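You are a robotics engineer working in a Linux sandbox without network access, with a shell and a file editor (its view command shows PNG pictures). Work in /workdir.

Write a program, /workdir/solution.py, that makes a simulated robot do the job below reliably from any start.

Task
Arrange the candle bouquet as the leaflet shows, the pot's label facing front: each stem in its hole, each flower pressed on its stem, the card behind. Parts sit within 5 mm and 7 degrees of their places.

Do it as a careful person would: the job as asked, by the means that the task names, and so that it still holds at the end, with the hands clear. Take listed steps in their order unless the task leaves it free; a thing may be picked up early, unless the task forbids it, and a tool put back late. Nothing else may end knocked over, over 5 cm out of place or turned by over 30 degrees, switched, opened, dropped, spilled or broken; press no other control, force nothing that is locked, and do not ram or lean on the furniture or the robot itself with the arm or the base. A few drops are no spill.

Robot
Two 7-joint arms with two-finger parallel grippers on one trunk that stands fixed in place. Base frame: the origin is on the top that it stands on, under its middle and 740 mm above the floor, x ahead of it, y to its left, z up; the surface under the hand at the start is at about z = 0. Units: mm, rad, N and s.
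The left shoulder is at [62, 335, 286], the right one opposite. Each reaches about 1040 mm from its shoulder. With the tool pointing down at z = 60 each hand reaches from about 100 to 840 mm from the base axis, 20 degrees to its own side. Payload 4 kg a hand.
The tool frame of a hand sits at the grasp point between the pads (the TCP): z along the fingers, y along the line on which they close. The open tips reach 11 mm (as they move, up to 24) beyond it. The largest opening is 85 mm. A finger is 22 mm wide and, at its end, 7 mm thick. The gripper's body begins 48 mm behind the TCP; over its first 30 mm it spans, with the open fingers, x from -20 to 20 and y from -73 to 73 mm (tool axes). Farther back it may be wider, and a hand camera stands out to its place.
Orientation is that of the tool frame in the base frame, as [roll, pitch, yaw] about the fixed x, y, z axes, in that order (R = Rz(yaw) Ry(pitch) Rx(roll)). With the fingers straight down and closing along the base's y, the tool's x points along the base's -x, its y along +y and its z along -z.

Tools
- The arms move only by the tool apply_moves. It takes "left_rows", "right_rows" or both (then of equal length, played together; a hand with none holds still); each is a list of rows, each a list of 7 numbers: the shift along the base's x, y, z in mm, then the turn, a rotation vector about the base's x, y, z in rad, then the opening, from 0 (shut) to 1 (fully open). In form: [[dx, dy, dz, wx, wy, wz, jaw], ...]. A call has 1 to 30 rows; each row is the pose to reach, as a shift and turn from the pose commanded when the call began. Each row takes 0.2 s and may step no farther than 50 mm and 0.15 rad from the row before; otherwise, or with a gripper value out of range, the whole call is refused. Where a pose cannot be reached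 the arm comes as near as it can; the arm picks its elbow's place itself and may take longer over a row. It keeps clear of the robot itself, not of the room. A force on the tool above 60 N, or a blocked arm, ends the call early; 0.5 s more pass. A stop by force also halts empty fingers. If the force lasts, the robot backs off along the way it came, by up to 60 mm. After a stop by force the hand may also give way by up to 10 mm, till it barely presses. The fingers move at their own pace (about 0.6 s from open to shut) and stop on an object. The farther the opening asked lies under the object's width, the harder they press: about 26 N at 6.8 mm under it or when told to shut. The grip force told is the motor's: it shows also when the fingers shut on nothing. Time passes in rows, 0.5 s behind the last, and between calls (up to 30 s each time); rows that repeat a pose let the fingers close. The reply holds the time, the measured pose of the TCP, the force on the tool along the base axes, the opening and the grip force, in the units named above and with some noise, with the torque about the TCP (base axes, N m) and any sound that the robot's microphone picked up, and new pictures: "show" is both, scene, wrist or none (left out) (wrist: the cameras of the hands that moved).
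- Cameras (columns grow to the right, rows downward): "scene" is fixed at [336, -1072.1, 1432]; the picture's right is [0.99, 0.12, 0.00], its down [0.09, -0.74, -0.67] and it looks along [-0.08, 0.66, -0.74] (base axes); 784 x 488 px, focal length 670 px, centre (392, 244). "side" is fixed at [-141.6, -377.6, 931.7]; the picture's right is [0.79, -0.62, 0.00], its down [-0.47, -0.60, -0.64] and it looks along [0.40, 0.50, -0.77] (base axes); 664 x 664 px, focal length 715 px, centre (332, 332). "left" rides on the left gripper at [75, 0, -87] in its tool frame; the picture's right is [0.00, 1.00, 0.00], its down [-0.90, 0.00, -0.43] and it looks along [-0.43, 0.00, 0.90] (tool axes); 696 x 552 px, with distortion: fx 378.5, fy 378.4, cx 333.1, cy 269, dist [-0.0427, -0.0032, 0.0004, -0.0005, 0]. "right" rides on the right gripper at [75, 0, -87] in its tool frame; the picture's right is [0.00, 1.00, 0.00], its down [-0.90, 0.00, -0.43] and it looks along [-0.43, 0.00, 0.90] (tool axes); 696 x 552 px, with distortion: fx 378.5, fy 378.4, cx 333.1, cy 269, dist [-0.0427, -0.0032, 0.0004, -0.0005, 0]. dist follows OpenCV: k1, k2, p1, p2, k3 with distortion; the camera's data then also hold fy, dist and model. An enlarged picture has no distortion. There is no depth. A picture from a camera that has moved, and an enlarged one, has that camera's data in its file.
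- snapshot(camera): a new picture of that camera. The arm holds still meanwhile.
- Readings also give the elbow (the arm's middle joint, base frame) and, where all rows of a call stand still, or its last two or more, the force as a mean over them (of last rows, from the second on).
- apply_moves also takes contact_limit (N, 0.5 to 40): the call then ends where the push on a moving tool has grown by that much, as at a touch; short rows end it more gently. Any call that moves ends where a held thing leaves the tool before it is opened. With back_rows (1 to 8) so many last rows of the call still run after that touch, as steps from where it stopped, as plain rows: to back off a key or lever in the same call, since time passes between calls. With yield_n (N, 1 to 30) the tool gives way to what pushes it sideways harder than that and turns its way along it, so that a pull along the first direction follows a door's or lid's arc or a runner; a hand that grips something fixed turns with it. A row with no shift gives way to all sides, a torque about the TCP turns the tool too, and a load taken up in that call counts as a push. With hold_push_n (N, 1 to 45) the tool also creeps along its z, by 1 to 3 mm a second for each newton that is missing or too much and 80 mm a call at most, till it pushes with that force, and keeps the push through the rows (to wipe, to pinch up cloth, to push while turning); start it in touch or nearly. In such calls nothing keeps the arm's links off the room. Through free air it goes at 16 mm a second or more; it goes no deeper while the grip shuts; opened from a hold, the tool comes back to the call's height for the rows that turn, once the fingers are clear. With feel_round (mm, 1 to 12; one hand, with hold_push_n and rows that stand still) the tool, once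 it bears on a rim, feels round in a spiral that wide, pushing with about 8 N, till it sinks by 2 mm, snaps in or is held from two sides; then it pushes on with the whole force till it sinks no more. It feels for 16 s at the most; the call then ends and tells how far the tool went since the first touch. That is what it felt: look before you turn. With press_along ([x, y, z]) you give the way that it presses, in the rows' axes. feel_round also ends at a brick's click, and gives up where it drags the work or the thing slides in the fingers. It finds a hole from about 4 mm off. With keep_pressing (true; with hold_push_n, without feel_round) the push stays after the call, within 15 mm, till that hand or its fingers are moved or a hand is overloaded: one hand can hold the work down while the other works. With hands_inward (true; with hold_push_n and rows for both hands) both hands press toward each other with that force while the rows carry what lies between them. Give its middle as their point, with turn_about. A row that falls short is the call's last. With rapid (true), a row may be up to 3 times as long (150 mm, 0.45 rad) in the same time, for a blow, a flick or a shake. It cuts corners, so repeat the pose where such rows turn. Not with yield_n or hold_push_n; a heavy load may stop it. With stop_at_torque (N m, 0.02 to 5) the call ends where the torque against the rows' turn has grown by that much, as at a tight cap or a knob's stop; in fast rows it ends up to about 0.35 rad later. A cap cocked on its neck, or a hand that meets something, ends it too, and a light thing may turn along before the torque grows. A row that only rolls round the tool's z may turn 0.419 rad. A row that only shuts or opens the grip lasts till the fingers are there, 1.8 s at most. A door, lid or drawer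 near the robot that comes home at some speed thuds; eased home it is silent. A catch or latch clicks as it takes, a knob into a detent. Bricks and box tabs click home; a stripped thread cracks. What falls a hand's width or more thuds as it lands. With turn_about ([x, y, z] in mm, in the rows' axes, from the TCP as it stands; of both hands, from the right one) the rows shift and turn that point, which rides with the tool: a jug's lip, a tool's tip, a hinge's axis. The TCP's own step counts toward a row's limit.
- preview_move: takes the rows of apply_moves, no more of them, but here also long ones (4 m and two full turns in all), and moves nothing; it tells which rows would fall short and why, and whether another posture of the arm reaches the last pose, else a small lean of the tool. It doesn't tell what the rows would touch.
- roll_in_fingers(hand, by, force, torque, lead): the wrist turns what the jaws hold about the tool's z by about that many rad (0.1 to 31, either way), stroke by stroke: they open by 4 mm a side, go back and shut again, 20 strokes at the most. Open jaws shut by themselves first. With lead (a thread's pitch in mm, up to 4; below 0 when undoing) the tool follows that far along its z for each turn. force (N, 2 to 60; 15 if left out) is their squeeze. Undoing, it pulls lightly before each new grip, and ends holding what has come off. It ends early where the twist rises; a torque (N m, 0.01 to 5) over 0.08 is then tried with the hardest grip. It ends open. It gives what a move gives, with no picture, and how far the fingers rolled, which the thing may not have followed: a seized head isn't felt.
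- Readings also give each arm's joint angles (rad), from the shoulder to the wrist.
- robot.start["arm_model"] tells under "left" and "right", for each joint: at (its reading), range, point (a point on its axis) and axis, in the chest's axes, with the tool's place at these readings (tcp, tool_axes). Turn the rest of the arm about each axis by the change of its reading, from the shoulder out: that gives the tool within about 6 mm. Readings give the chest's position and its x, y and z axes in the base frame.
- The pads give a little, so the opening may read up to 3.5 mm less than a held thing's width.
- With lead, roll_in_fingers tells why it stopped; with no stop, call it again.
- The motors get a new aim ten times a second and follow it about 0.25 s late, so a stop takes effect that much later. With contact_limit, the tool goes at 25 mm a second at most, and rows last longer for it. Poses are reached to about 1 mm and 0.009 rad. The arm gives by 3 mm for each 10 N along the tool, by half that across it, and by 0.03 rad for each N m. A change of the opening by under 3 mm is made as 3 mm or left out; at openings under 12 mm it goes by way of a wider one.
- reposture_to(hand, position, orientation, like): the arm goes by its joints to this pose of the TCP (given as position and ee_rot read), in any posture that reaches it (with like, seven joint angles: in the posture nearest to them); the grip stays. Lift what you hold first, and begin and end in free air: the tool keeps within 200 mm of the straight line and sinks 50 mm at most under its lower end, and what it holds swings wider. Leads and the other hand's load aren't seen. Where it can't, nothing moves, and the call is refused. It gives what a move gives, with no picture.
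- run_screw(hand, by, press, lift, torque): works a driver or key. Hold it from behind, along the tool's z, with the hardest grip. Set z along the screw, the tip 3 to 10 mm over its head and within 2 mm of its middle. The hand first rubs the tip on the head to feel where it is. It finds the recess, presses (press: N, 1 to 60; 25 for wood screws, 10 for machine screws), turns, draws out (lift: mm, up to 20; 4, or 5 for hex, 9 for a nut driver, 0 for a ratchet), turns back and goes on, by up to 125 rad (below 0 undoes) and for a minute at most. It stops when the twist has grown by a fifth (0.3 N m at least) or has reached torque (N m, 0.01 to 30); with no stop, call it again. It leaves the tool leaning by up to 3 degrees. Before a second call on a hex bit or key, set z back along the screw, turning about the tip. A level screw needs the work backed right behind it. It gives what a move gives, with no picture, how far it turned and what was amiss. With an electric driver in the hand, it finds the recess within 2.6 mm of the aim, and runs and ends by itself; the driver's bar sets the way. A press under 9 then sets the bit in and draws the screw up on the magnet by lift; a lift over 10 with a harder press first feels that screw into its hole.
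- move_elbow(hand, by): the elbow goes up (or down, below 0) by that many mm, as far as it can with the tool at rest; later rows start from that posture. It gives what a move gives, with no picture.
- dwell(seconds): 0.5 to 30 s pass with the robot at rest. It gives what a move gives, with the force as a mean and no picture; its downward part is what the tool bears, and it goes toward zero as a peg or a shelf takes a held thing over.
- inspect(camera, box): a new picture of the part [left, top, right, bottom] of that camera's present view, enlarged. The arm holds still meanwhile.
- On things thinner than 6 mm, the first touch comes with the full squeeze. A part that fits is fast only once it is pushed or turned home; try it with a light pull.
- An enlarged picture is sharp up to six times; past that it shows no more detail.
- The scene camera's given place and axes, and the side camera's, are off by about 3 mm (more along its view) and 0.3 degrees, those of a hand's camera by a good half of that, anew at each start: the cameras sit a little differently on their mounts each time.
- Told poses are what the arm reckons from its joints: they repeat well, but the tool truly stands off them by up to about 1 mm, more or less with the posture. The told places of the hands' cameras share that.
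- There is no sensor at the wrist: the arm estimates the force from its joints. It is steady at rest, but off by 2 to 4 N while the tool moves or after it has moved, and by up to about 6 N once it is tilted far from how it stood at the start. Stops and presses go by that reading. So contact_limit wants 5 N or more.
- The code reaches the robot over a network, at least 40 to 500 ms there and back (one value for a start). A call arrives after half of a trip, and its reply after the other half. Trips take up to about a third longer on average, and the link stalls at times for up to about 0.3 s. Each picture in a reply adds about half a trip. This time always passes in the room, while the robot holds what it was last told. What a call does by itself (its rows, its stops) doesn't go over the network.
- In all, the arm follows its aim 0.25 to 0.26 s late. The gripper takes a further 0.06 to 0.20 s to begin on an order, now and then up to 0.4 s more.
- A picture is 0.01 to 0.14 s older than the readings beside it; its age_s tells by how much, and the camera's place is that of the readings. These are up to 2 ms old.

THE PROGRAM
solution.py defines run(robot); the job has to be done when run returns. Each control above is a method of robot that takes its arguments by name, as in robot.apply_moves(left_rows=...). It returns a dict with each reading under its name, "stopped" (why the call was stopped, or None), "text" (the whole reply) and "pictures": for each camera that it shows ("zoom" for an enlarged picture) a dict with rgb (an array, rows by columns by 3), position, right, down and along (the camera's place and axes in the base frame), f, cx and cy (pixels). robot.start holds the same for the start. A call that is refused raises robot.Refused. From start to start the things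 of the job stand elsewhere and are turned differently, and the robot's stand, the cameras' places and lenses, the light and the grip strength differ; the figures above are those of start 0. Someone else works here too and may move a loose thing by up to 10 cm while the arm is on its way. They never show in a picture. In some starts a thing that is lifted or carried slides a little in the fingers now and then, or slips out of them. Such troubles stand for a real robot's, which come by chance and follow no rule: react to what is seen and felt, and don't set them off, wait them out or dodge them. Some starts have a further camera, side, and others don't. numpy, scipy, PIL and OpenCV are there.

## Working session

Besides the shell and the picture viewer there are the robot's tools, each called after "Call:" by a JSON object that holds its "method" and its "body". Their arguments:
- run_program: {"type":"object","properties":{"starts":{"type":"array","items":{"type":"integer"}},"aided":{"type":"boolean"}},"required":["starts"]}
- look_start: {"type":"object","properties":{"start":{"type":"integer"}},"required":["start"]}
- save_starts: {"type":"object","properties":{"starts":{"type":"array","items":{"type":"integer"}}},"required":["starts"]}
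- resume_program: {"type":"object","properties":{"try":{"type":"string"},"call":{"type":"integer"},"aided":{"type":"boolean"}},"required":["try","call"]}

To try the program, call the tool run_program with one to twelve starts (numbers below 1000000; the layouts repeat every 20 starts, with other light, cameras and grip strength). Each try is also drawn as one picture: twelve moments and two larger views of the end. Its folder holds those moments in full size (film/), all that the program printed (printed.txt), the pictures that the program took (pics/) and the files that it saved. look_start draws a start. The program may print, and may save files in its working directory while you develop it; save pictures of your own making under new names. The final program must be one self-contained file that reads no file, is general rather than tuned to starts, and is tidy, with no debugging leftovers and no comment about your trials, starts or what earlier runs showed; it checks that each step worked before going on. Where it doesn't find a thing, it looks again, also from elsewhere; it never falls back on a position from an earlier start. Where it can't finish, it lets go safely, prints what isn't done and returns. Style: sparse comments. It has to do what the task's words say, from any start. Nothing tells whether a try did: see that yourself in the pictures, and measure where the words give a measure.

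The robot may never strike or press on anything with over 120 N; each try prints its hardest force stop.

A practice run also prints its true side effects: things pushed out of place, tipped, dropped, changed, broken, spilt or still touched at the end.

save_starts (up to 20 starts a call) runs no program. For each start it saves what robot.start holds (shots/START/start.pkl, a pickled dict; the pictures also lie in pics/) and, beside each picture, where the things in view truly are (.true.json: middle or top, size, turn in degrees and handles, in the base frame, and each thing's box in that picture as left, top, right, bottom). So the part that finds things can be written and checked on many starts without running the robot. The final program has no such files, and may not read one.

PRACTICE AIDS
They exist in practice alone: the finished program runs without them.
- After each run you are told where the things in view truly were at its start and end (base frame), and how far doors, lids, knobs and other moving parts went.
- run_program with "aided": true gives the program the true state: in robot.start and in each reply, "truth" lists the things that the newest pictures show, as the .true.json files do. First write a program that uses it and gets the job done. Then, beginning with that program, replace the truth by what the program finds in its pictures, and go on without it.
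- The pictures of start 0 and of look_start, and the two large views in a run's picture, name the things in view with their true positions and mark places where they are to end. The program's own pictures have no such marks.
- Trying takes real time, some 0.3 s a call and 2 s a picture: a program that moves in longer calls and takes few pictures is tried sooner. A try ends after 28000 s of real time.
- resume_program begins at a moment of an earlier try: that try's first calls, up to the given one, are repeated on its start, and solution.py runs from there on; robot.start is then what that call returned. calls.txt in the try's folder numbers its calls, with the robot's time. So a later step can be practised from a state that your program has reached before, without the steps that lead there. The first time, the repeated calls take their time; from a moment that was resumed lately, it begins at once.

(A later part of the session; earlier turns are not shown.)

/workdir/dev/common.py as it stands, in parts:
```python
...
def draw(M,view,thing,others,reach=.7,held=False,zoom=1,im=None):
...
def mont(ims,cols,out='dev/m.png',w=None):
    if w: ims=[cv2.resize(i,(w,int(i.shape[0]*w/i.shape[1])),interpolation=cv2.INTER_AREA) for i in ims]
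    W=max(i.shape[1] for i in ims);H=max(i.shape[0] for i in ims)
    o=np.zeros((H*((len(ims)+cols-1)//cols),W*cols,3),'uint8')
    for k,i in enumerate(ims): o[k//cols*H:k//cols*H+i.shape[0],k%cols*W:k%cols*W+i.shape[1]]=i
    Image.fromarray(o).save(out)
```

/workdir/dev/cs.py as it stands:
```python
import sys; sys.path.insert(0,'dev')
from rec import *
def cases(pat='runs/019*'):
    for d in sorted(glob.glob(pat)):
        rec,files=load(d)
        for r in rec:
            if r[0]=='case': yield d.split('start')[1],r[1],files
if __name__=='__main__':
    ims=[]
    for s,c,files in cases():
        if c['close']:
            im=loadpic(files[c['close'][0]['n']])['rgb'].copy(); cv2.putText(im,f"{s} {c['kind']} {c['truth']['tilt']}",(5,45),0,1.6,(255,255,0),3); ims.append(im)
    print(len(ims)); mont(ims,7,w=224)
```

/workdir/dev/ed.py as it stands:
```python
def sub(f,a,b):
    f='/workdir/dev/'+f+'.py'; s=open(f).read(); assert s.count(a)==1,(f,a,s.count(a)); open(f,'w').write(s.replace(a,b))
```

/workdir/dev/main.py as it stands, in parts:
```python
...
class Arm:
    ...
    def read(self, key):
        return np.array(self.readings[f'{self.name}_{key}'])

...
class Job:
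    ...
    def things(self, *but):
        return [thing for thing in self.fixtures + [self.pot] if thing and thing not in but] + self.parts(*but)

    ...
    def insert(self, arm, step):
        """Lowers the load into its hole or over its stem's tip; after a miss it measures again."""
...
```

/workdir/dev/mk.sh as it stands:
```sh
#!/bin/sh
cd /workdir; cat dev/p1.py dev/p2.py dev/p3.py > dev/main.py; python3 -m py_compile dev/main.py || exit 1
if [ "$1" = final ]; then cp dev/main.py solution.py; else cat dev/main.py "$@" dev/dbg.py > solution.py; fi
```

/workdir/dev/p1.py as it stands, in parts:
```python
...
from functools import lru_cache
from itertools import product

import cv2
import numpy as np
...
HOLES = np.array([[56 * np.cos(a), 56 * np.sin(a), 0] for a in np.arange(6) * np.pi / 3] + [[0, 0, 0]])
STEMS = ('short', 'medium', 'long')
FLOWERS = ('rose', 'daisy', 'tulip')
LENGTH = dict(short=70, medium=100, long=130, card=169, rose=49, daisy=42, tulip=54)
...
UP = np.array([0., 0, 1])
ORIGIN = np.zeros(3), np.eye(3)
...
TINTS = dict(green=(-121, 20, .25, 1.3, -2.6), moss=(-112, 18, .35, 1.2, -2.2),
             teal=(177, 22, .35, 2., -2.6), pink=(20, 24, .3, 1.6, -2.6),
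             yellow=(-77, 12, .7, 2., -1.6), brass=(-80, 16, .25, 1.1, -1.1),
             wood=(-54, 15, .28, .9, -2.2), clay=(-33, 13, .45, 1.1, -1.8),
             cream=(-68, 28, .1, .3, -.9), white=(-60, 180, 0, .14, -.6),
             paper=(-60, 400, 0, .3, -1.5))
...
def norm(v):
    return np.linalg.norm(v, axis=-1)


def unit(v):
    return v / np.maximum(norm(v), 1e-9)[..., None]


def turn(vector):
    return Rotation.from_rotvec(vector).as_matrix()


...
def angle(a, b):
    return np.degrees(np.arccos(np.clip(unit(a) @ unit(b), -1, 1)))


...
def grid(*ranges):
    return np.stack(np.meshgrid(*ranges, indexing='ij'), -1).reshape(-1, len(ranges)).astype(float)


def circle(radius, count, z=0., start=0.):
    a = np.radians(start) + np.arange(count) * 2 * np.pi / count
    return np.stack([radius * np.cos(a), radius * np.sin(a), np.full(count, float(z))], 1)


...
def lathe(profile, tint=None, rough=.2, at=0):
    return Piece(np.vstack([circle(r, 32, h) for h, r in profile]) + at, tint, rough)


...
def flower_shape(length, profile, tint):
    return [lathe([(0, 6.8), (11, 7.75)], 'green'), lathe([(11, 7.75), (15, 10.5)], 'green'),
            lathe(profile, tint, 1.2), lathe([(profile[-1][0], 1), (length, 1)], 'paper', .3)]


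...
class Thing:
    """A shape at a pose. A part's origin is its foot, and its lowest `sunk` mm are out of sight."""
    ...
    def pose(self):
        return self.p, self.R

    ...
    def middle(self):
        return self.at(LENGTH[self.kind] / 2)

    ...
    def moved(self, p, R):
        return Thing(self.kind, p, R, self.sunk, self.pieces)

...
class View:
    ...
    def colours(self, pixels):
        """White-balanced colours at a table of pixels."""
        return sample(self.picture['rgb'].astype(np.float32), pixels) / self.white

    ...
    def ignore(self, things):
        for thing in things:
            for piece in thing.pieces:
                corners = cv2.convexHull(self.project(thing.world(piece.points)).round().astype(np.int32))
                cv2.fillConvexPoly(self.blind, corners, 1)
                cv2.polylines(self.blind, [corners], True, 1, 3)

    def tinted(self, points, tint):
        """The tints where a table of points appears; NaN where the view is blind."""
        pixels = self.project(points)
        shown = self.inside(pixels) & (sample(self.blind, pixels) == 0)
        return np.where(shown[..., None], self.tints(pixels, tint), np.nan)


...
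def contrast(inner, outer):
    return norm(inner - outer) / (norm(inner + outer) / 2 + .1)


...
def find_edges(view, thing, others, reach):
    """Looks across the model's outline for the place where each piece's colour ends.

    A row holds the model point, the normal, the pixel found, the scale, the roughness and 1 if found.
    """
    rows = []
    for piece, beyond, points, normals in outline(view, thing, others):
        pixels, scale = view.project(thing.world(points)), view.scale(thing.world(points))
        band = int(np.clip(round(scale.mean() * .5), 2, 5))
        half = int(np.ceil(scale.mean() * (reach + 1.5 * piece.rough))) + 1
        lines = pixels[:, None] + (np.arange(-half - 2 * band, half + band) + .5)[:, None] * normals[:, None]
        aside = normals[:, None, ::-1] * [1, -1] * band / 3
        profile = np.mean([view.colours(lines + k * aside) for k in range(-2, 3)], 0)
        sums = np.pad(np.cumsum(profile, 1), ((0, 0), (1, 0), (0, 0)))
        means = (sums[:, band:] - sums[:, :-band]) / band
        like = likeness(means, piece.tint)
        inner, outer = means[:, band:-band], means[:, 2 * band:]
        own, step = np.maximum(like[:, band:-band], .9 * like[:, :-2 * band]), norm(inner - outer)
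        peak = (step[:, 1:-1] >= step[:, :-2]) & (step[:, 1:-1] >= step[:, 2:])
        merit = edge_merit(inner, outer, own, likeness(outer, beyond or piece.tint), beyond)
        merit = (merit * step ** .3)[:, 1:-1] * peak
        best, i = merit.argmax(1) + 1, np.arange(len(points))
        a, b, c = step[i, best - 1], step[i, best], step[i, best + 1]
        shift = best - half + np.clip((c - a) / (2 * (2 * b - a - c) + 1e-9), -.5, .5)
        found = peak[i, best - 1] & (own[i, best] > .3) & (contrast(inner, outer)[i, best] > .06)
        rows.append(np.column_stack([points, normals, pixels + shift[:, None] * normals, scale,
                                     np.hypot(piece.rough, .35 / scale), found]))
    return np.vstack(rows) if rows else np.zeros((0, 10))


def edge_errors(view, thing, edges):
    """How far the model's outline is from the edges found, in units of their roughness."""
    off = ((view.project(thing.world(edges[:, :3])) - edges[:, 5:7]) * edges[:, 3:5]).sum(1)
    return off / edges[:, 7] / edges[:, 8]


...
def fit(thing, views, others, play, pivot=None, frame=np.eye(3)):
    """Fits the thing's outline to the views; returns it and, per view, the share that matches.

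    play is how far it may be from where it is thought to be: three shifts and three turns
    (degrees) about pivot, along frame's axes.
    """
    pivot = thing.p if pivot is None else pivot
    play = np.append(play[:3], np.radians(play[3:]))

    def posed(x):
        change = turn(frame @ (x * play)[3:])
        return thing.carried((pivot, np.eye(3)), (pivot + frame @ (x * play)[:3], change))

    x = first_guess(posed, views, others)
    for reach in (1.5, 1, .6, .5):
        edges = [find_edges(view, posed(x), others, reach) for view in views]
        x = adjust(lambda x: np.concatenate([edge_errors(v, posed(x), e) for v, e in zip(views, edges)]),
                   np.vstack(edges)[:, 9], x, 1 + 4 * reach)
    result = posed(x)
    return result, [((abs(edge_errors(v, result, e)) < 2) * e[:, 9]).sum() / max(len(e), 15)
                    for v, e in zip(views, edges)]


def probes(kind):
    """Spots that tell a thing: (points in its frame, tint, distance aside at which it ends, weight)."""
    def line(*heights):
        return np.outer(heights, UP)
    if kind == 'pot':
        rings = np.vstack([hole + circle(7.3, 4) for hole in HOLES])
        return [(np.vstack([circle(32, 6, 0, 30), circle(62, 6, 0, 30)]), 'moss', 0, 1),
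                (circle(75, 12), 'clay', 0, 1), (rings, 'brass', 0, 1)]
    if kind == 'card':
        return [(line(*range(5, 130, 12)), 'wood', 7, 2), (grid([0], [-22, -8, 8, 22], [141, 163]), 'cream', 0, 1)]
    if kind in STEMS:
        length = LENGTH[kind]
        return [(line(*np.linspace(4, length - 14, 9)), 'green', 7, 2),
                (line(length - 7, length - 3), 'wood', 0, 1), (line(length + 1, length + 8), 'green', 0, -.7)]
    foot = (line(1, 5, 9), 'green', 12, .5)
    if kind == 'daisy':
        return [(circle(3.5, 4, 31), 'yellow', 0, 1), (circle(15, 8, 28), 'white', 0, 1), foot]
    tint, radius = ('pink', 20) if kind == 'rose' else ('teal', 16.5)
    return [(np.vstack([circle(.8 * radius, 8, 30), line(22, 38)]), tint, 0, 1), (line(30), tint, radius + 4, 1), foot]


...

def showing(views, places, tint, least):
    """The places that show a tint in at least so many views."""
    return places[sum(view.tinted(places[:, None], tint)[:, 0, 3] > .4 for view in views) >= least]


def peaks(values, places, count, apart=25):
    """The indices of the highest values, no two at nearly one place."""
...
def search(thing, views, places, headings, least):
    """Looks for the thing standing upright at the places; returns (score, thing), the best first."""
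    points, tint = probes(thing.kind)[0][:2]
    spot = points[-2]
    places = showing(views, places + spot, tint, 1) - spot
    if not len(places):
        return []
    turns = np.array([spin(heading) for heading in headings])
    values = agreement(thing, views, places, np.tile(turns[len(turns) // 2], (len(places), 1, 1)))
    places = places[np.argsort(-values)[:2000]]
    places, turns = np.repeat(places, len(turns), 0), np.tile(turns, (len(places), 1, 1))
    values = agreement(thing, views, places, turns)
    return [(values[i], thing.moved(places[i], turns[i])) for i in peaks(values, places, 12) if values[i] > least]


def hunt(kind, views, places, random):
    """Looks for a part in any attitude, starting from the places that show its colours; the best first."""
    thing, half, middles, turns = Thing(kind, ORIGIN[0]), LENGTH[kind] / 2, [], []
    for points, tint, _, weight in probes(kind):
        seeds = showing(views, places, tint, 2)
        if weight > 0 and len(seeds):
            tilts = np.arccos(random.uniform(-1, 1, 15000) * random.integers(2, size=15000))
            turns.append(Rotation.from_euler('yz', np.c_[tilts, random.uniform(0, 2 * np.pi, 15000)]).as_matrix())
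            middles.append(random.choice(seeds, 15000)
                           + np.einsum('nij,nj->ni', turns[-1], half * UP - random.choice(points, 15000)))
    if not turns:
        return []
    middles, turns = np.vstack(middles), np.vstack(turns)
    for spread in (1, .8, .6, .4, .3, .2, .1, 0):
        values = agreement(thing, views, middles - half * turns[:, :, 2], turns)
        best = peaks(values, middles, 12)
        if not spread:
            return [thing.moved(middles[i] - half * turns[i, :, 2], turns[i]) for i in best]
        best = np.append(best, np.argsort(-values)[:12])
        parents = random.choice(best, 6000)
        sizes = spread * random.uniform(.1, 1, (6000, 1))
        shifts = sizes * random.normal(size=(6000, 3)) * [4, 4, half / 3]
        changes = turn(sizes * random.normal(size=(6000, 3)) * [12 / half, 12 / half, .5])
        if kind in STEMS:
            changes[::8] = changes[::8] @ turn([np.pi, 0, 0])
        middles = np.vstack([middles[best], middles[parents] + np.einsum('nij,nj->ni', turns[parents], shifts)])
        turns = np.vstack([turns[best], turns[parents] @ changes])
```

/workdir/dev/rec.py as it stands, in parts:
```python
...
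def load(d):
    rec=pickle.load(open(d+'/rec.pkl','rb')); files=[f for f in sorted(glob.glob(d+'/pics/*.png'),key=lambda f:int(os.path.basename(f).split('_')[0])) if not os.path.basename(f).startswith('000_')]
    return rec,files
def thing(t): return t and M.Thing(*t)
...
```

View /workdir/dev/m.png

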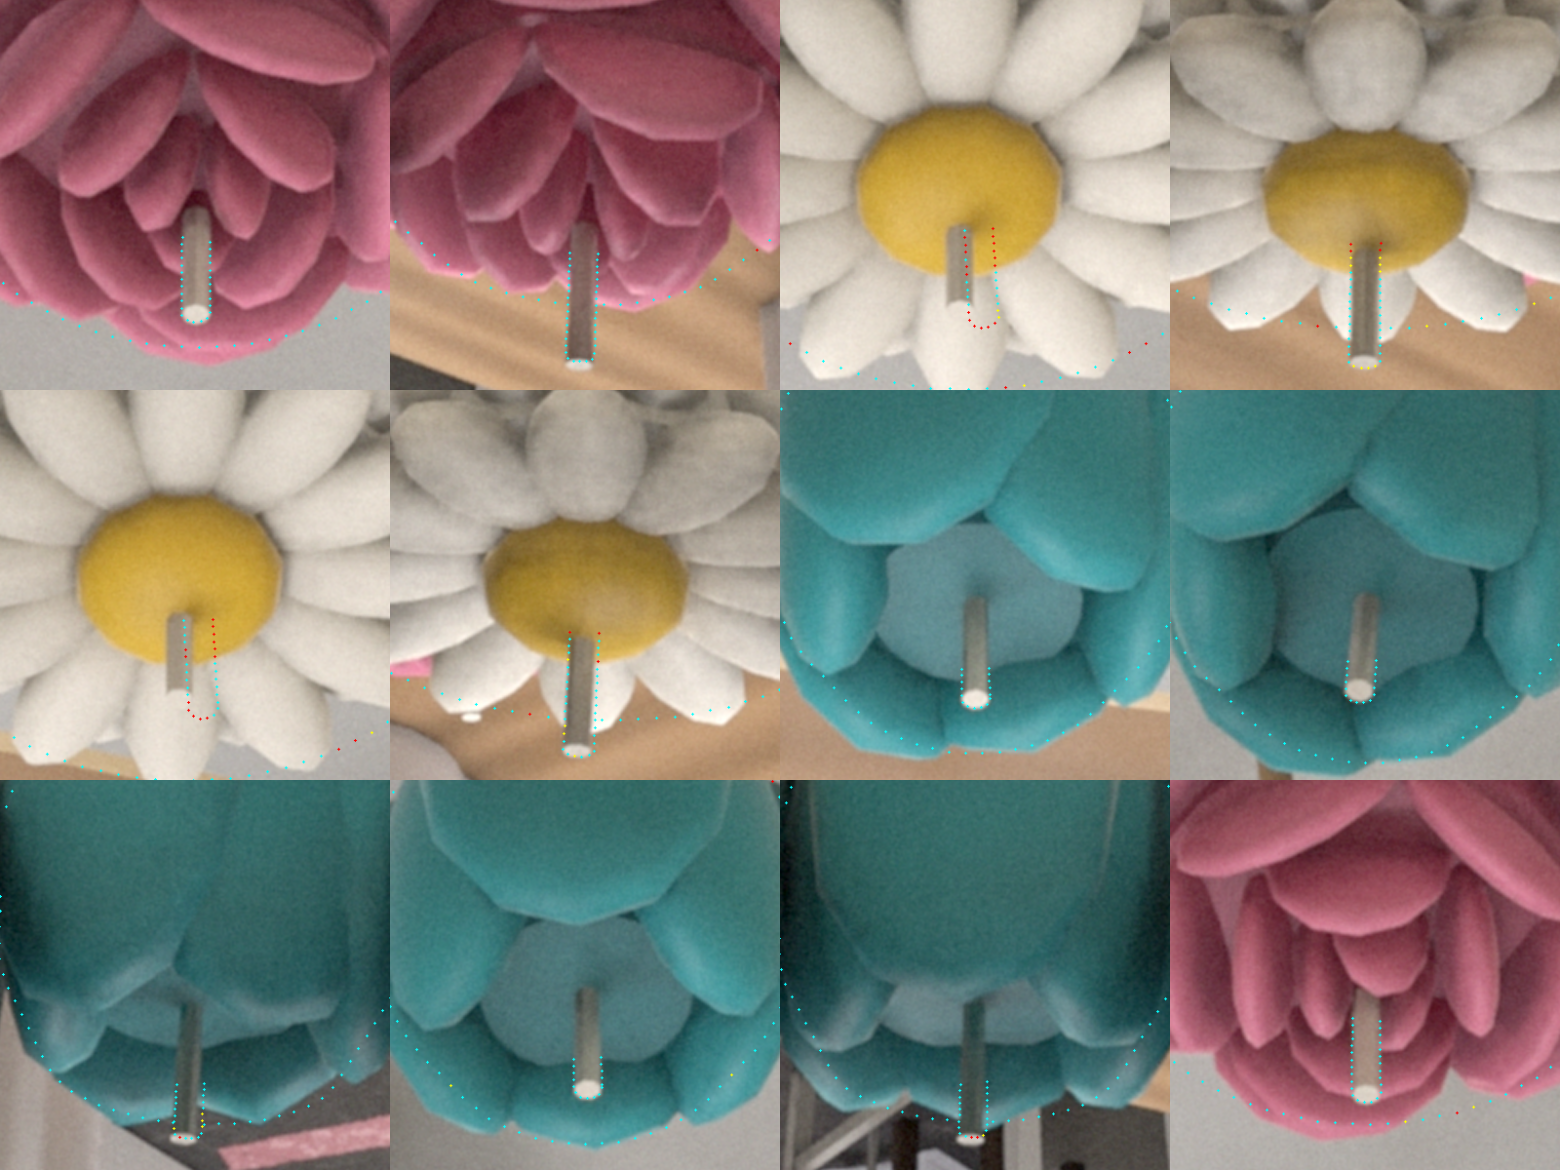

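```bash
cd /workdir/dev; python3 - <<'E'
from ed import sub
sub('p1',"""def flower_shape(length, profile, tint):
    return [lathe([(0, 6.8), (11, 7.75)], 'green'), lathe([(11, 7.75), (15, 10.5)], 'green'),
            lathe(profile, tint, 1.2), lathe([(profile[-1][0], 1), (length, 1)], 'paper', .3)]
""","""def flower_shape(profile, tint, wick=()):
    return [lathe([(0, 6.8), (11, 7.75)], 'green'), lathe([(11, 7.75), (15, 10.5)], 'green'),
            lathe(profile, tint, 1.2)] + [lathe([(h, 1) for h in wick], 'paper', .3) for _ in wick[:1]]
""")
for k in ('rose','tulip','daisy'): sub('p1',f"{k}=flower_shape(LENGTH['{k}'], [",f"{k}=flower_shape([")
sub('p1',"(40, 12)], 'pink')","(40, 12)], 'pink', (40, 49))")
sub('p1',"(49, 11)], 'teal')","(49, 11)], 'teal', (49, 54))")
sub('p1',"""            lathe(profile, tint, 1.2)] + [lathe([(h, 1) for h in wick], 'paper', .3) for _ in wick[:1]]
""","""            lathe(profile, tint, 1.2)]
""")
sub('p1',"def flower_shape(profile, tint, wick=()):","def flower_shape(profile, tint):")
sub('p1',"'pink', (40, 49))","'pink')\n    + [lathe([(40, 1), (49, 1)], 'paper', .3)]")
sub('p1',"'teal', (49, 54))","'teal')\n    + [lathe([(49, 1), (54, 1)], 'paper', .3)]")
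E
./mk.sh; cat > h1.py <<'E'
import sys,time; sys.path.insert(0,'dev')
from cs import *
from multiprocessing import Pool
def allcases():
    out=list(cases())
    for d,kind in (('runs/018_start3','short'),('runs/018_start2','rose'),('runs/018_start0','long'),('runs/018_start0','tulip'),('runs/018_start1','daisy')):
        rec,files=load(d); H=[r for r in rec if r[0]=='hunt' and r[2]['kind']==kind]
        o=[h[2] for h in H if h[1]=='find_missing'][0]; c=[h[2] for h in H if h[1]=='look_closely'][2 if kind=='short' else 0]
        parts=[thing(t) for t in o['parts']]
        x=[x for x in o['truth'] if all(M.norm(k.middle-x['centre'])>9 for k in parts)][0]
        pot=[t for t in o['things'] if t[0]=='pot'][0]
        out.append(('18.'+d[-1],dict(kind=kind,truth=x,views=o['views'],close=c['views'],parts=o['parts'],things=o['things'],pot=pot,board=pot[1]-[0,0,61],all=[]),files))
    return out
class J(M.Job):
    def __init__(s,c):
        T=[thing(t) for t in c['things']]; s.pot=thing(c['pot']); s.board=c['board']; s.floor=s.board[2]
        s.fixtures=[t for t in T if t.kind in('post','rack','peg')]; s.loose=[thing(t) for t in c['parts']]; s.placed={}; s.random=np.random.default_rng(int(os.environ.get('SEED',0)))
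def stage1(a):
    s,c,files=a; j=J(c); vs=[view(v,files) for v in c['views']]; t=time.process_time()
    C=j.candidates(c['kind'],vs); m=np.array(c['truth']['centre'])
    d=[M.norm(p.middle-m) for p in C]; r=[i for i,x in enumerate(d) if x<M.LENGTH[c['kind']]/4+10]
    return f"{s:5}{c['kind']:7}{c['truth']['tilt']:4} z{m[2]:4.0f} rank {r[0] if r else '-'} d {d[r[0]] if r else 0:.0f} {time.process_time()-t:.0f}s", bool(r) and r[0]<3, bool(r) and r[0]==0
def stage2(a):
    s,c,files=a; j=J(c); vs=[view(v,files) for v in c['close']]; t=time.process_time(); m=np.array(c['truth']['centre'])
    F=j.best_fits(c['kind'],vs,m+j.random.normal(size=3)*6)
    E=[(q,M.norm(p.middle-m),M.angle(p.axis,M.UP)-c['truth']['tilt']) for p,q in F]; ok=[e[1]<4 and abs(e[2])<8 for e in E]
    bad=[e[0] for e,o in zip(E,ok) if not o]; good=[e[0] for e,o in zip(E,ok) if o]
    return f"{s:5}{c['kind']:7}{c['truth']['tilt']:4} z{m[2]:4.0f} {'ok ' if ok[0] else 'BAD'} q {E[0][0]:.2f} e {E[0][1]:4.1f} {E[0][2]:4.0f} good {max(good,default=0):.2f} bad {max(bad,default=0):.2f} {time.process_time()-t:.0f}s", ok[0], any(ok)
if __name__=='__main__':
    import re
    A=[a for a in allcases() if re.search(sys.argv[2] if len(sys.argv)>2 else '',f"{a[0]} {a[1]['kind']}")]
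    with Pool(2) as p: R=p.map(stage1 if sys.argv[1]=='1' else stage2,A,1)
    L=[r[0] for r in R]
    for i in range(0,len(L),2): print('  |  '.join(L[i:i+2]))
    print(sum(r[1] for r in R),sum(r[2] for r in R),len(R))
E
python3 - <<'E'
from ed import sub
sub('p3',"""        for view in views:
            view.ignore(self.parts())
        reach = np.arange(-1, 1.01, .04) * (LENGTH[guess.kind] / 2 + 30)
        found = [fit(part, views, self.things(), [2, 2, 2, *[300 / LENGTH[part.kind]] * 2, 8], part.middle, part.R)
                 for part in hunt(guess.kind, views, guess.middle + grid(reach, reach, reach), self.random)[:2]]
        for part, matches in sorted(found, key=lambda item: -sum(item[1])):
            if sorted(matches)[-2] > .5:
                return part
""","""        for part, match in self.best_fits(guess.kind, views, guess.middle)[:1]:
            if match > .5:
                return part

    def best_fits(self, kind, views, middle):
        for view in views:
            view.ignore(self.parts())
        reach = np.arange(-1, 1.01, .04) * (LENGTH[kind] / 2 + 30)
        found = [fit(part, views, self.things(), [2, 2, 2, *[300 / LENGTH[kind]] * 2, 8], part.middle, part.R)
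                 for part in hunt(kind, views, middle + grid(reach, reach, reach), self.random)[:2]]
        return sorted([(p, np.mean(m)) for p, m in found], key=lambda item: -item[1])

    def candidates(self, kind, views):
        for view in views:
            view.ignore(self.parts())
        places = self.board + grid(np.arange(-260, 180, 5), np.arange(-480, 480, 5), np.arange(-10, 170, 6))
        places = places[(norm((places - self.pot.p)[:, :2]) > 70) | (places[:, 2] > self.pot.p[2] - 3)]
        return hunt(kind, views, places, self.random)
""")
sub('p3',"""                for view in views:
                    view.ignore(self.parts())
                places = self.board + grid(np.arange(-260, 180, 5), np.arange(-480, 480, 5), np.arange(-10, 170, 6))
                places = places[(norm((places - self.pot.p)[:, :2]) > 70) | (places[:, 2] > self.pot.p[2] - 3)]
                part = next(filter(None, map(self.look_closely, hunt(kind, views, places, self.random)[:3])), None)
""","""                part = next(filter(None, map(self.look_closely, self.candidates(kind, views)[:3])), None)
""")
E
./mk.sh; cd ..; export OMP_NUM_THREADS=1; python3 dev/h1.py 1; python3 dev/h1.py 2
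```

```text
11   daisy   151 z  32 rank 2 d 16 3s  |  11   medium   90 z  16 rank 1 d 3 3s
11   tulip    66 z  90 rank 0 d 9 3s  |  11   long     95 z  21 rank 0 d 2 3s
11   rose      0 z  38 rank 0 d 6 3s  |  11   card     90 z  17 rank 4 d 1 3s
4    rose    142 z  33 rank 0 d 8 3s  |  4    daisy    57 z  90 rank 0 d 6 3s
4    medium   90 z  16 rank 0 d 4 3s  |  4    tulip    66 z  30 rank 0 d 3 3s
4    long     90 z  16 rank 0 d 4 3s  |  4    card     99 z  29 rank 3 d 4 3s
6    short     0 z  48 rank 2 d 8 3s  |  6    rose     80 z  93 rank 0 d 5 3s
6    daisy    56 z  30 rank 0 d 3 3s  |  6    medium   90 z  16 rank 1 d 2 3s
6    tulip    90 z  31 rank 0 d 2 3s  |  6    long     90 z  16 rank 0 d 1 3s
6    card     90 z  17 rank 11 d 51 3s  |  7    rose     60 z  31 rank 0 d 3 3s
7    daisy   151 z  32 rank 3 d 9 3s  |  7    medium   90 z  16 rank - d 0 3s
7    tulip    66 z  30 rank 0 d 2 3s  |  7    long     94 z  20 rank 0 d 37 3s
7    card     90 z  17 rank - d 0 3s  |  8    medium   90 z  16 rank 0 d 2 3s
8    tulip    67 z  90 rank 0 d 17 3s  |  8    long     89 z  78 rank - d 0 3s
8    rose    142 z  33 rank 0 d 7 3s  |  8    card    113 z  50 rank 3 d 27 3s
9    tulip    65 z  90 rank 0 d 16 3s  |  9    long     90 z  16 rank 0 d 10 3s
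9    rose     55 z 135 rank 0 d 10 3s  |  9    card     90 z  17 rank - d 0 3s
18.3 short     0 z 108 rank - d 0 3s  |  18.2 rose      0 z  98 rank 0 d 12 3s
18.0 long      4 z  78 rank 0 d 2 3s  |  18.0 tulip    20 z  55 rank 0 d 12 2s
18.1 daisy    56 z  30 rank 0 d 4 3s
29 25 39
11   daisy   151 z  32 BAD q 0.35 e 10.7  -49 good 0.00 bad 0.35 3s  |  11   medium   90 z  16 ok  q 0.78 e  1.1    0 good 0.78 bad 0.66 3s
11   tulip    66 z  90 BAD q 0.44 e 13.2   37 good 0.00 bad 0.44 3s  |  11   long     95 z  21 ok  q 0.86 e  0.8    0 good 0.86 bad 0.17 3s
11   rose      0 z  38 ok  q 1.00 e  0.9    0 good 1.00 bad 0.37 3s  |  11   card     90 z  17 ok  q 0.84 e  0.8   -0 good 0.84 bad 0.29 3s
4    rose    142 z  33 ok  q 0.92 e  1.4   -0 good 0.92 bad 0.13 3s  |  4    daisy    57 z  90 ok  q 0.88 e  1.0    1 good 0.88 bad 0.27 3s
4    medium   90 z  16 ok  q 0.83 e  1.2    0 good 0.83 bad 0.51 3s  |  4    tulip    66 z  30 ok  q 0.92 e  1.1    1 good 0.92 bad 0.25 3s
4    long     90 z  16 BAD q 0.43 e 19.7    8 good 0.00 bad 0.43 3s  |  4    card     99 z  29 ok  q 0.89 e  0.8    0 good 0.89 bad 0.37 3s
6    short     0 z  48 BAD q 0.70 e  7.2  180 good 0.00 bad 0.70 2s  |  6    rose     80 z  93 ok  q 0.88 e  1.1    0 good 0.88 bad 0.30 4s
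6    daisy    56 z  30 ok  q 0.96 e  1.1    1 good 0.96 bad 0.29 3s  |  6    medium   90 z  16 ok  q 0.60 e  1.6    0 good 0.60 bad 0.14 3s
6    tulip    90 z  31 ok  q 0.73 e  2.3    6 good 0.73 bad 0.46 3s  |  6    long     90 z  16 ok  q 0.84 e  1.3    0 good 0.84 bad 0.30 3s
6    card     90 z  17 ok  q 0.77 e  1.8   -1 good 0.77 bad 0.43 3s  |  7    rose     60 z  31 ok  q 0.77 e  2.4    8 good 0.77 bad 0.28 3s
7    daisy   151 z  32 BAD q 0.30 e 10.7  -68 good 0.00 bad 0.30 3s  |  7    medium   90 z  16 ok  q 0.72 e  0.6    0 good 0.72 bad 0.37 3s
7    tulip    66 z  30 ok  q 0.97 e  1.0    0 good 0.97 bad 0.47 3s  |  7    long     94 z  20 ok  q 0.91 e  0.6    0 good 0.91 bad 0.49 3s
7    card     90 z  17 ok  q 0.58 e  3.7   -4 good 0.58 bad 0.21 3s  |  8    medium   90 z  16 ok  q 0.86 e  1.2   -0 good 0.86 bad 0.24 3s
8    tulip    67 z  90 BAD q 0.65 e  4.6   41 good 0.00 bad 0.65 3s  |  8    long     89 z  78 ok  q 0.55 e  2.4   -2 good 0.55 bad 0.13 3s
8    rose    142 z  33 ok  q 0.94 e  1.9   -1 good 0.94 bad 0.30 3s  |  8    card    113 z  50 BAD q 0.40 e 127.6  -21 good 0.00 bad 0.40 3s
9    tulip    65 z  90 BAD q 0.33 e 15.0   54 good 0.00 bad 0.33 3s  |  9    long     90 z  16 BAD q 0.73 e 12.1   -0 good 0.00 bad 0.73 3s
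9    rose     55 z 135 ok  q 0.94 e  1.6   -0 good 0.94 bad 0.30 3s  |  9    card     90 z  17 ok  q 0.77 e  0.9   -0 good 0.77 bad 0.26 3s
18.3 short     0 z 108 BAD q 0.27 e 39.2   17 good 0.00 bad 0.27 2s  |  18.2 rose      0 z  98 BAD q 0.52 e  8.6   85 good 0.00 bad 0.52 3s
18.0 long      4 z  78 BAD q 0.84 e  9.8  172 good 0.00 bad 0.84 2s  |  18.0 tulip    20 z  55 ok  q 0.99 e  1.5   -0 good 0.99 bad 0.20 2s
18.1 daisy    56 z  30 ok  q 0.92 e  0.9    2 good 0.92 bad 0.26 2s
27 27 39
```

```bash
cd /workdir/dev; python3 - <<'E'
s=open('p1.py').read()
a=s.index('def probes(kind):'); b=s.index('def showing(')
s=s[:a]+'''class Probe(NamedTuple):
    """Spots in a thing's frame that show a tint or, with a weight under 0, must not show it."""
    points: np.ndarray
    tint: str
    aside: float = 0  # how far to each side the tint has ended
    weight: float = 1
    facing: tuple = (-1, 1)  # the cosines between axis and sight line at which the spots are seen


def probes(kind):
    def line(*heights):
        return np.outer(heights, UP)
    if kind == 'pot':
        return [Probe(np.vstack([circle(32, 6, 0, 30), circle(62, 6, 0, 30)]), 'moss'), Probe(circle(75, 12), 'clay'),
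                Probe(np.vstack([hole + circle(7.3, 4) for hole in HOLES]), 'brass')]
    if kind == 'card':
        return [Probe(line(*range(5, 130, 12)), 'wood', 7), Probe(grid([0], [-24, -8, 8, 24], [139, 165]), 'cream'),
                Probe(grid([0], [-35, 35], [142, 162]), 'cream', weight=-.3)]
    if kind in STEMS:
        length = LENGTH[kind]
        return [Probe(line(*np.linspace(3, length - 14, 10)), 'green', 6, 2),
                Probe(line(length - 8, length - 3), 'wood'), Probe(line(length + 1, length + 8), 'green', 6, -1)]
    foot = Probe(line(1, 5, 9), 'green', 12, .5, (-1, .75))
    if kind == 'daisy':
        return [Probe(circle(3.5, 4, 31), 'yellow', facing=(.2, 1)), Probe(circle(15, 8, 26), 'white'), foot,
                Probe(circle(9, 6, 14), 'green', facing=(-1, -.6))]
    tint, radius = ('pink', 20) if kind == 'rose' else ('teal', 16.5)
    return [Probe(circle(.8 * radius, 8, 30), tint), Probe(line(30), tint, radius + 4), foot]


def scores(thing, view, places, turns):
    """How much the view looks as if the thing stood at each pose; NaN where it can't tell."""
    total, weights = 0, 0
    facing = (unit(view.eye - places) * turns[:, :, 2]).sum(1)
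    for probe in probes(thing.kind):
        points = places[:, None] + probe.points[probe.points[:, 2] > thing.sunk] @ np.swapaxes(turns, -1, -2)
        inner = view.tinted(points, probe.tint)
        value = inner[..., 3]
        if probe.aside:
            side = probe.aside * unit(np.cross(points - view.eye, turns[:, None, :, 2]))
            outers = view.tinted(points + side, probe.tint), view.tinted(points - side, probe.tint)
            value = value * np.tanh(np.fmin(*[contrast(inner[..., :3], outer[..., :3]) for outer in outers]) / .25)
        shown = np.isfinite(value).sum(1)
        mean = np.nansum(value, 1) / np.maximum(shown, 1)
        if probe.weight > 0:
            mean[2 * shown < value.shape[1]] = np.nan
        weight = probe.weight * (facing >= probe.facing[0]) * (facing <= probe.facing[1])
        total += abs(weight) * np.log(.1 + .9 * (mean if probe.weight > 0 else 1 - mean))
        weights += np.maximum(weight, 0)
    return np.exp(total / weights)


def agreement(thing, views, places, turns):
    """The mean score in the views that speak most for each pose."""
    table = [np.concatenate([scores(thing, view, places[i:i + 5000], turns[i:i + 5000])
                             for i in range(0, len(places), 5000)]) for view in views]
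    return np.sort(np.nan_to_num(table), 0)[-3:].mean(0)


'''+s[b:]
a=s.index('def hunt(')
s=s[:a]+'''def hunt(kind, views, places, random):
    """Looks for a part in any attitude, starting from the places that show its colours."""
    thing, length, feet, turns = Thing(kind, ORIGIN[0]), LENGTH[kind], [], []
    for probe in probes(kind):
        seeds = showing(views, places, probe.tint, 3)
        if probe.weight > 0 and len(seeds):
            tilts = np.arccos(np.choose(random.choice(3, 30000, p=[.1, .45, .45]), [1, 0, random.uniform(-1, 1, 30000)]))
            turns.append(Rotation.from_euler('yz', np.c_[tilts, random.uniform(0, 2 * np.pi, 30000)]).as_matrix())
            feet.append(random.choice(seeds, 30000) - np.einsum('nij,nj->ni', turns[-1], random.choice(probe.points, 30000)))
    if not turns:
        return []
    feet, turns = np.vstack(feet), np.vstack(turns)
    for spread, count in ((1, 200), (1, 100), (.8, 60), (.6, 40), (.4, 30), (.3, 20), (.2, 20), (0, 16)):
        values = agreement(thing, views, feet, turns) * (kind in FLOWERS or turns[:, 2, 2] > -.8)
        best = peaks(values, np.c_[feet, feet + length * turns[:, :, 2]], count, 18)
        if not spread:
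            return [thing.moved(feet[i], turns[i]) for i in best]
        parents = random.choice(best, 12000)
        sizes = spread * random.uniform(.1, 1, (12000, 1))
        pivots = random.choice([0, .5, 1], (12000, 1)) * length * UP
        changes = turn(sizes * random.normal(size=(12000, 3)) * [18 / length, 18 / length, .5])
        if kind in STEMS:
            changes[::8], pivots[::8] = turn([np.pi, 0, 0]), length / 2 * UP
        shifts = sizes * random.normal(size=(12000, 3)) * [3, 3, length / 8] + pivots - np.einsum('nij,nj->ni', changes, pivots)
        feet = np.vstack([feet[best], feet[parents] + np.einsum('nij,nj->ni', turns[parents], shifts)])
        turns = np.vstack([turns[best], turns[parents] @ changes])


def locate(kind, views, others, places, random):
    """The likely poses of a part among the places, as (part, match), the best first."""
    play = [2, 2, 2 if kind in FLOWERS else 5, 350 / LENGTH[kind], 350 / LENGTH[kind], 10]
    found = [(part, 0) for part in hunt(kind, views, places, random)]
    for count in (16, 4):
        found = [fit(part, views, others, play, part.middle, part.R) for part, _ in found[:count]]
        found.sort(key=lambda item: -item[1])
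    return found
'''
s=s.replace("from itertools import product\n","from itertools import product\nfrom typing import NamedTuple\n")
s=s.replace("points, tint = probes(thing.kind)[0][:2]\n    spot = points[-2]\n    places = showing(views, places + spot, tint, 1) - spot","probe = probes(thing.kind)[0]\n    places = showing(views, places + probe.points[-2], probe.tint, 1) - probe.points[-2]")
open('p1.py','w').write(s)
from ed import sub
sub('p1',"""    A row holds the model point, the normal, the pixel found, the scale, the roughness and 1 if found.
""","""    A row holds the model point, the normal, the pixel found, the scale, the roughness, 1 if found
    and the number of the tint.
""")
sub('p1',"np.hypot(piece.rough, .35 / scale), found]))\n    return np.vstack(rows) if rows else np.zeros((0, 10))","np.hypot(piece.rough, .35 / scale), found,\n                                     np.full(len(points), list(TINTS).index(piece.tint))]))\n    return np.vstack(rows) if rows else np.zeros((0, 11))")
sub('p1',"""    result = posed(x)
    return result, [((abs(edge_errors(v, result, e)) < 2) * e[:, 9]).sum() / max(len(e), 15)
                    for v, e in zip(views, edges)]
""","""    good = np.concatenate([(abs(edge_errors(v, posed(x), e)) < 2) * e[:, 9] for v, e in zip(views, edges)])
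    tints = np.vstack(edges)[:, 10].astype(int)
    counts = np.bincount(tints, minlength=1) + 1e-9
    shares = np.bincount(tints, good, 1) / counts
    return posed(x), np.exp(np.average(np.log(.1 + .9 * shares), weights=counts ** .5)) * min(len(good) / 15, 1)
""")
sub('p1',"returns it and, per view, the share that matches.","returns it and how well it matches, up to 1.")
sub('p3',"""        found = [fit(part, views, self.things(), [2, 2, 2, *[300 / LENGTH[kind]] * 2, 8], part.middle, part.R)
                 for part in hunt(kind, views, middle + grid(reach, reach, reach), self.random)[:2]]
        return sorted([(p, np.mean(m)) for p, m in found], key=lambda item: -item[1])
""","""        return locate(kind, views, self.things(), middle + grid(reach, reach, reach), self.random)
""")
sub('p3',"return hunt(kind, views, places, self.random)","return [p for p, _ in locate(kind, views, self.things(), places, self.random)]")
E
./mk.sh; cd ..; export OMP_NUM_THREADS=1; time python3 dev/h1.py 2
```

```text
multiprocessing.pool.RemoteTraceback: 
"""
Traceback (most recent call last):
  File "/workdir/dev/h1.py", line 25, in stage2
    F=j.best_fits(c['kind'],vs,m+j.random.normal(size=3)*6)
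  File "/workdir/dev/main.py", line 1048, in best_fits
    return locate(kind, views, self.things(), middle + grid(reach, reach, reach), self.random)
  File "/workdir/dev/main.py", line 587, in locate
    found = [(part, 0) for part in hunt(kind, views, places, random)]
                                   ~~~~^^^^^^^^^^^^^^^^^^^^^^^^^^^^^
  File "/workdir/dev/main.py", line 569, in hunt
    values = agreement(thing, views, feet, turns) * (kind in FLOWERS or turns[:, 2, 2] > -.8)
             ~~~~~~~~~^^^^^^^^^^^^^^^^^^^^^^^^^^^
  File "/workdir/dev/main.py", line 523, in agreement
    table = [np.concatenate([scores(thing, view, places[i:i + 5000], turns[i:i + 5000])
                             ~~~~~~^^^^^^^^^^^^^^^^^^^^^^^^^^^^^^^^^^^^^^^^^^^^^^^^^^^^
  File "/workdir/dev/main.py", line 517, in scores
    weights += np.maximum(weight, 0)
numpy._core._exceptions._UFuncOutputCastingError: Cannot cast ufunc 'add' output from dtype('float64') to dtype('int64') with casting rule 'same_kind'
"""

The above exception was the direct cause of the following exception:

Traceback (most recent call last):
  File "/workdir/dev/h1.py", line 32, in <module>
    with Pool(2) as p: R=p.map(stage1 if sys.argv[1]=='1' else stage2,A,1)
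                         ~~~~~^^^^^^^^^^^^^^^^^^^^^^^^^^^^^^^^^^^^^^^^^^^^
numpy._core._exceptions._UFuncOutputCastingError: Cannot cast ufunc 'add' output from dtype('float64') to dtype('int64') with casting rule 'same_kind'

real	1m47.114s
user	3m28.593s
sys	0m0.527s
```

```bash
cd /workdir; export OMP_NUM_THREADS=1; time python3 dev/h1.py 1
```

```text
multiprocessing.pool.RemoteTraceback: 
"""
Traceback (most recent call last):
  File "/workdir/dev/h1.py", line 20, in stage1
    C=j.candidates(c['kind'],vs); m=np.array(c['truth']['centre'])
  File "/workdir/dev/main.py", line 1055, in candidates
    return [p for p, _ in locate(kind, views, self.things(), places, self.random)]
                          ~~~~~~^^^^^^^^^^^^^^^^^^^^^^^^^^^^^^^^^^^^^^^^^^^^^^^^^
  File "/workdir/dev/main.py", line 587, in locate
    found = [(part, 0) for part in hunt(kind, views, places, random)]
                                   ~~~~^^^^^^^^^^^^^^^^^^^^^^^^^^^^^
  File "/workdir/dev/main.py", line 569, in hunt
    values = agreement(thing, views, feet, turns) * (kind in FLOWERS or turns[:, 2, 2] > -.8)
             ~~~~~~~~~^^^^^^^^^^^^^^^^^^^^^^^^^^^
  File "/workdir/dev/main.py", line 523, in agreement
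    table = [np.concatenate([scores(thing, view, places[i:i + 5000], turns[i:i + 5000])
                             ~~~~~~^^^^^^^^^^^^^^^^^^^^^^^^^^^^^^^^^^^^^^^^^^^^^^^^^^^^
  File "/workdir/dev/main.py", line 517, in scores
    weights += np.maximum(weight, 0)
numpy._core._exceptions._UFuncOutputCastingError: Cannot cast ufunc 'add' output from dtype('float64') to dtype('int64') with casting rule 'same_kind'
"""

The above exception was the direct cause of the following exception:

Traceback (most recent call last):
  File "/workdir/dev/h1.py", line 32, in <module>
    with Pool(2) as p: R=p.map(stage1 if sys.argv[1]=='1' else stage2,A,1)
                         ~~~~~^^^^^^^^^^^^^^^^^^^^^^^^^^^^^^^^^^^^^^^^^^^^
numpy._core._exceptions._UFuncOutputCastingError: Cannot cast ufunc 'add' output from dtype('float64') to dtype('int64') with casting rule 'same_kind'

real	2m3.991s
user	4m1.557s
sys	0m1.434s
```

```bash
cd /workdir/dev; python3 - <<'E'
from ed import sub
sub('p1',"        total += abs(weight) * np.log(.1 + .9 * (mean if probe.weight > 0 else 1 - mean))\n        weights += np.maximum(weight, 0)","        total = total + abs(weight) * np.log(.1 + .9 * (mean if probe.weight > 0 else 1 - mean))\n        weights = weights + np.maximum(weight, 0)")
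E
./mk.sh; cd ..; export OMP_NUM_THREADS=1; time python3 dev/h1.py 2 2>&1 | tail -22
```

```text
11   daisy   151 z  32 ok  q 0.96 e  1.0   -1 good 0.96 bad 0.58 14s  |  11   medium   90 z  16 ok  q 0.73 e  1.1    0 good 0.73 bad 0.00 14s
11   tulip    66 z  90 BAD q 0.63 e  9.5  -23 good 0.00 bad 0.63 13s  |  11   long     95 z  21 ok  q 0.80 e  0.8    0 good 0.80 bad 0.68 14s
11   rose      0 z  38 ok  q 1.00 e  0.9    0 good 1.00 bad 0.00 15s  |  11   card     90 z  17 ok  q 0.86 e  0.8   -0 good 0.86 bad 0.32 15s
4    rose    142 z  33 ok  q 0.87 e  1.3   -0 good 0.87 bad 0.00 17s  |  4    daisy    57 z  90 ok  q 0.88 e  1.2    0 good 0.88 bad 0.00 14s
4    medium   90 z  16 BAD q 0.88 e 91.9    1 good 0.77 bad 0.88 13s  |  4    tulip    66 z  30 ok  q 0.91 e  1.1    0 good 0.91 bad 0.00 17s
4    long     90 z  16 BAD q 0.56 e  8.0    0 good 0.00 bad 0.56 14s  |  4    card     99 z  29 ok  q 0.90 e  0.8    0 good 0.90 bad 0.50 16s
6    short     0 z  48 ok  q 0.79 e  1.6    0 good 0.79 bad 0.00 14s  |  6    rose     80 z  93 ok  q 0.89 e  1.1    0 good 0.89 bad 0.00 21s
6    daisy    56 z  30 ok  q 0.97 e  1.1    1 good 0.97 bad 0.00 17s  |  6    medium   90 z  16 ok  q 0.76 e  1.7    0 good 0.76 bad 0.00 14s
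6    tulip    90 z  31 ok  q 0.92 e  1.5   -0 good 0.92 bad 0.00 17s  |  6    long     90 z  16 ok  q 0.83 e  1.2    0 good 0.83 bad 0.53 16s
6    card     90 z  17 ok  q 0.80 e  1.8   -1 good 0.80 bad 0.00 15s  |  7    rose     60 z  31 ok  q 0.92 e  0.4    0 good 0.92 bad 0.00 21s
7    daisy   151 z  32 ok  q 0.93 e  1.4   -0 good 0.93 bad 0.50 15s  |  7    medium   90 z  16 ok  q 0.68 e  0.6    0 good 0.68 bad 0.52 14s
7    tulip    66 z  30 ok  q 0.93 e  1.0    0 good 0.93 bad 0.00 19s  |  7    long     94 z  20 ok  q 0.84 e  0.7    0 good 0.84 bad 0.61 14s
7    card     90 z  17 ok  q 0.88 e  0.8   -0 good 0.88 bad 0.00 17s  |  8    medium   90 z  16 ok  q 0.75 e  1.2   -0 good 0.75 bad 0.00 15s
8    tulip    67 z  90 ok  q 0.96 e  1.2   -0 good 0.96 bad 0.58 16s  |  8    long     89 z  78 ok  q 0.71 e  1.0   -0 good 0.71 bad 0.67 16s
8    rose    142 z  33 ok  q 0.93 e  1.6   -0 good 0.93 bad 0.00 19s  |  8    card    113 z  50 ok  q 0.90 e  0.9    0 good 0.90 bad 0.43 16s
9    tulip    65 z  90 ok  q 0.92 e  1.4    1 good 0.92 bad 0.71 16s  |  9    long     90 z  16 ok  q 0.78 e  1.6    0 good 0.78 bad 0.65 16s
9    rose     55 z 135 ok  q 0.94 e  1.6   -0 good 0.94 bad 0.00 20s  |  9    card     90 z  17 ok  q 0.79 e  0.9   -0 good 0.79 bad 0.38 17s
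18.3 short     0 z 108 ok  q 0.69 e  1.2    0 good 0.69 bad 0.00 12s  |  18.2 rose      0 z  98 ok  q 0.94 e  1.2    0 good 0.94 bad 0.53 14s
18.0 long      4 z  78 ok  q 0.82 e  2.5   -0 good 0.82 bad 0.00 12s  |  18.0 tulip    20 z  55 ok  q 0.98 e  1.4   -0 good 0.98 bad 0.00 13s
18.1 daisy    56 z  30 ok  q 0.95 e  0.9    3 good 0.95 bad 0.00 14s
36 37 39
real	5m10.794s
user	10m6.324s
sys	0m0.914s
```

```bash
cd /workdir; export OMP_NUM_THREADS=1; time python3 dev/h1.py 1 2>&1 | tail -22
```

```text
11   daisy   151 z  32 rank 0 d 1 17s  |  11   medium   90 z  16 rank 0 d 1 15s
11   tulip    66 z  90 rank 0 d 1 24s  |  11   long     95 z  21 rank 0 d 32 14s
11   rose      0 z  38 rank 0 d 0 18s  |  11   card     90 z  17 rank 0 d 2 20s
4    rose    142 z  33 rank 0 d 2 19s  |  4    daisy    57 z  90 rank 0 d 2 19s
4    medium   90 z  16 rank 2 d 2 14s  |  4    tulip    66 z  30 rank 0 d 1 16s
4    long     90 z  16 rank 0 d 1 14s  |  4    card     99 z  29 rank 0 d 2 18s
6    short     0 z  48 rank 0 d 1 15s  |  6    rose     80 z  93 rank 0 d 1 20s
6    daisy    56 z  30 rank - d 0 18s  |  6    medium   90 z  16 rank 2 d 2 15s
6    tulip    90 z  31 rank 0 d 1 15s  |  6    long     90 z  16 rank 0 d 2 15s
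6    card     90 z  17 rank 0 d 3 17s  |  7    rose     60 z  31 rank 0 d 1 16s
7    daisy   151 z  32 rank 0 d 1 16s  |  7    medium   90 z  16 rank 3 d 0 13s
7    tulip    66 z  30 rank 0 d 1 17s  |  7    long     94 z  20 rank 0 d 1 13s
7    card     90 z  17 rank 0 d 1 18s  |  8    medium   90 z  16 rank 0 d 1 14s
8    tulip    67 z  90 rank 0 d 2 19s  |  8    long     89 z  78 rank 3 d 3 14s
8    rose    142 z  33 rank 0 d 2 19s  |  8    card    113 z  50 rank 0 d 2 17s
9    tulip    65 z  90 rank 0 d 8 19s  |  9    long     90 z  16 rank 0 d 1 13s
9    rose     55 z 135 rank 0 d 2 19s  |  9    card     90 z  17 rank 0 d 1 17s
18.3 short     0 z 108 rank 0 d 1 17s  |  18.2 rose      0 z  98 rank 0 d 1 22s
18.0 long      4 z  78 rank 0 d 2 15s  |  18.0 tulip    20 z  55 rank 0 d 1 16s
18.1 daisy    56 z  30 rank 0 d 2 15s
36 34 39
real	5m30.649s
user	10m51.624s
sys	0m1.237s
```

```bash
cd /workdir; cat > dev/h2.py <<'E'
import sys; sys.path.insert(0,'dev')
from h1 import *
import re
ims=[]
for s,c,files in allcases():
    for arg in sys.argv[1:]:
        st,name=arg.split(':')
        if f"{s} {c['kind']}"==name:
            j=J(c); vs=[view(v,files) for v in c['views' if st=='1' else 'close']]
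            P=j.candidates(c['kind'],vs) if st=='1' else [p for p,q in j.best_fits(c['kind'],vs,np.array(c['truth']['centre']))]
            print(name,[(p.middle.round().tolist(),round(M.angle(p.axis,M.UP))) for p in P],c['truth']['centre'])
            ims+=[draw(M,v,P[0],j.things()) for v in vs[-4:]]
mont(ims,4,w=390)
E
OMP_NUM_THREADS=1 python3 dev/h2.py "2:11 tulip" "1:6 daisy" "1:8 long"
```

```text
11 tulip [([374.0, -13.0, 92.0], 40), ([372.0, -8.0, 84.0], 39), ([375.0, -11.0, 94.0], 5), ([375.0, -9.0, 92.0], 18)] [374.0, -13.0, 90.0]
6 daisy [([190.0, -260.0, 25.0], 113), ([186.0, -251.0, 18.0], 138), ([428.0, -24.0, 21.0], 90), ([199.0, -260.0, 20.0], 140)] [319.0, -308.0, 30.0]
8 long [([412.0, -39.0, 16.0], 90), ([412.0, -39.0, 16.0], 90), ([411.0, -38.0, 16.0], 90), ([346.0, -131.0, 78.0], 87)] [344.0, -134.0, 78.0]
```

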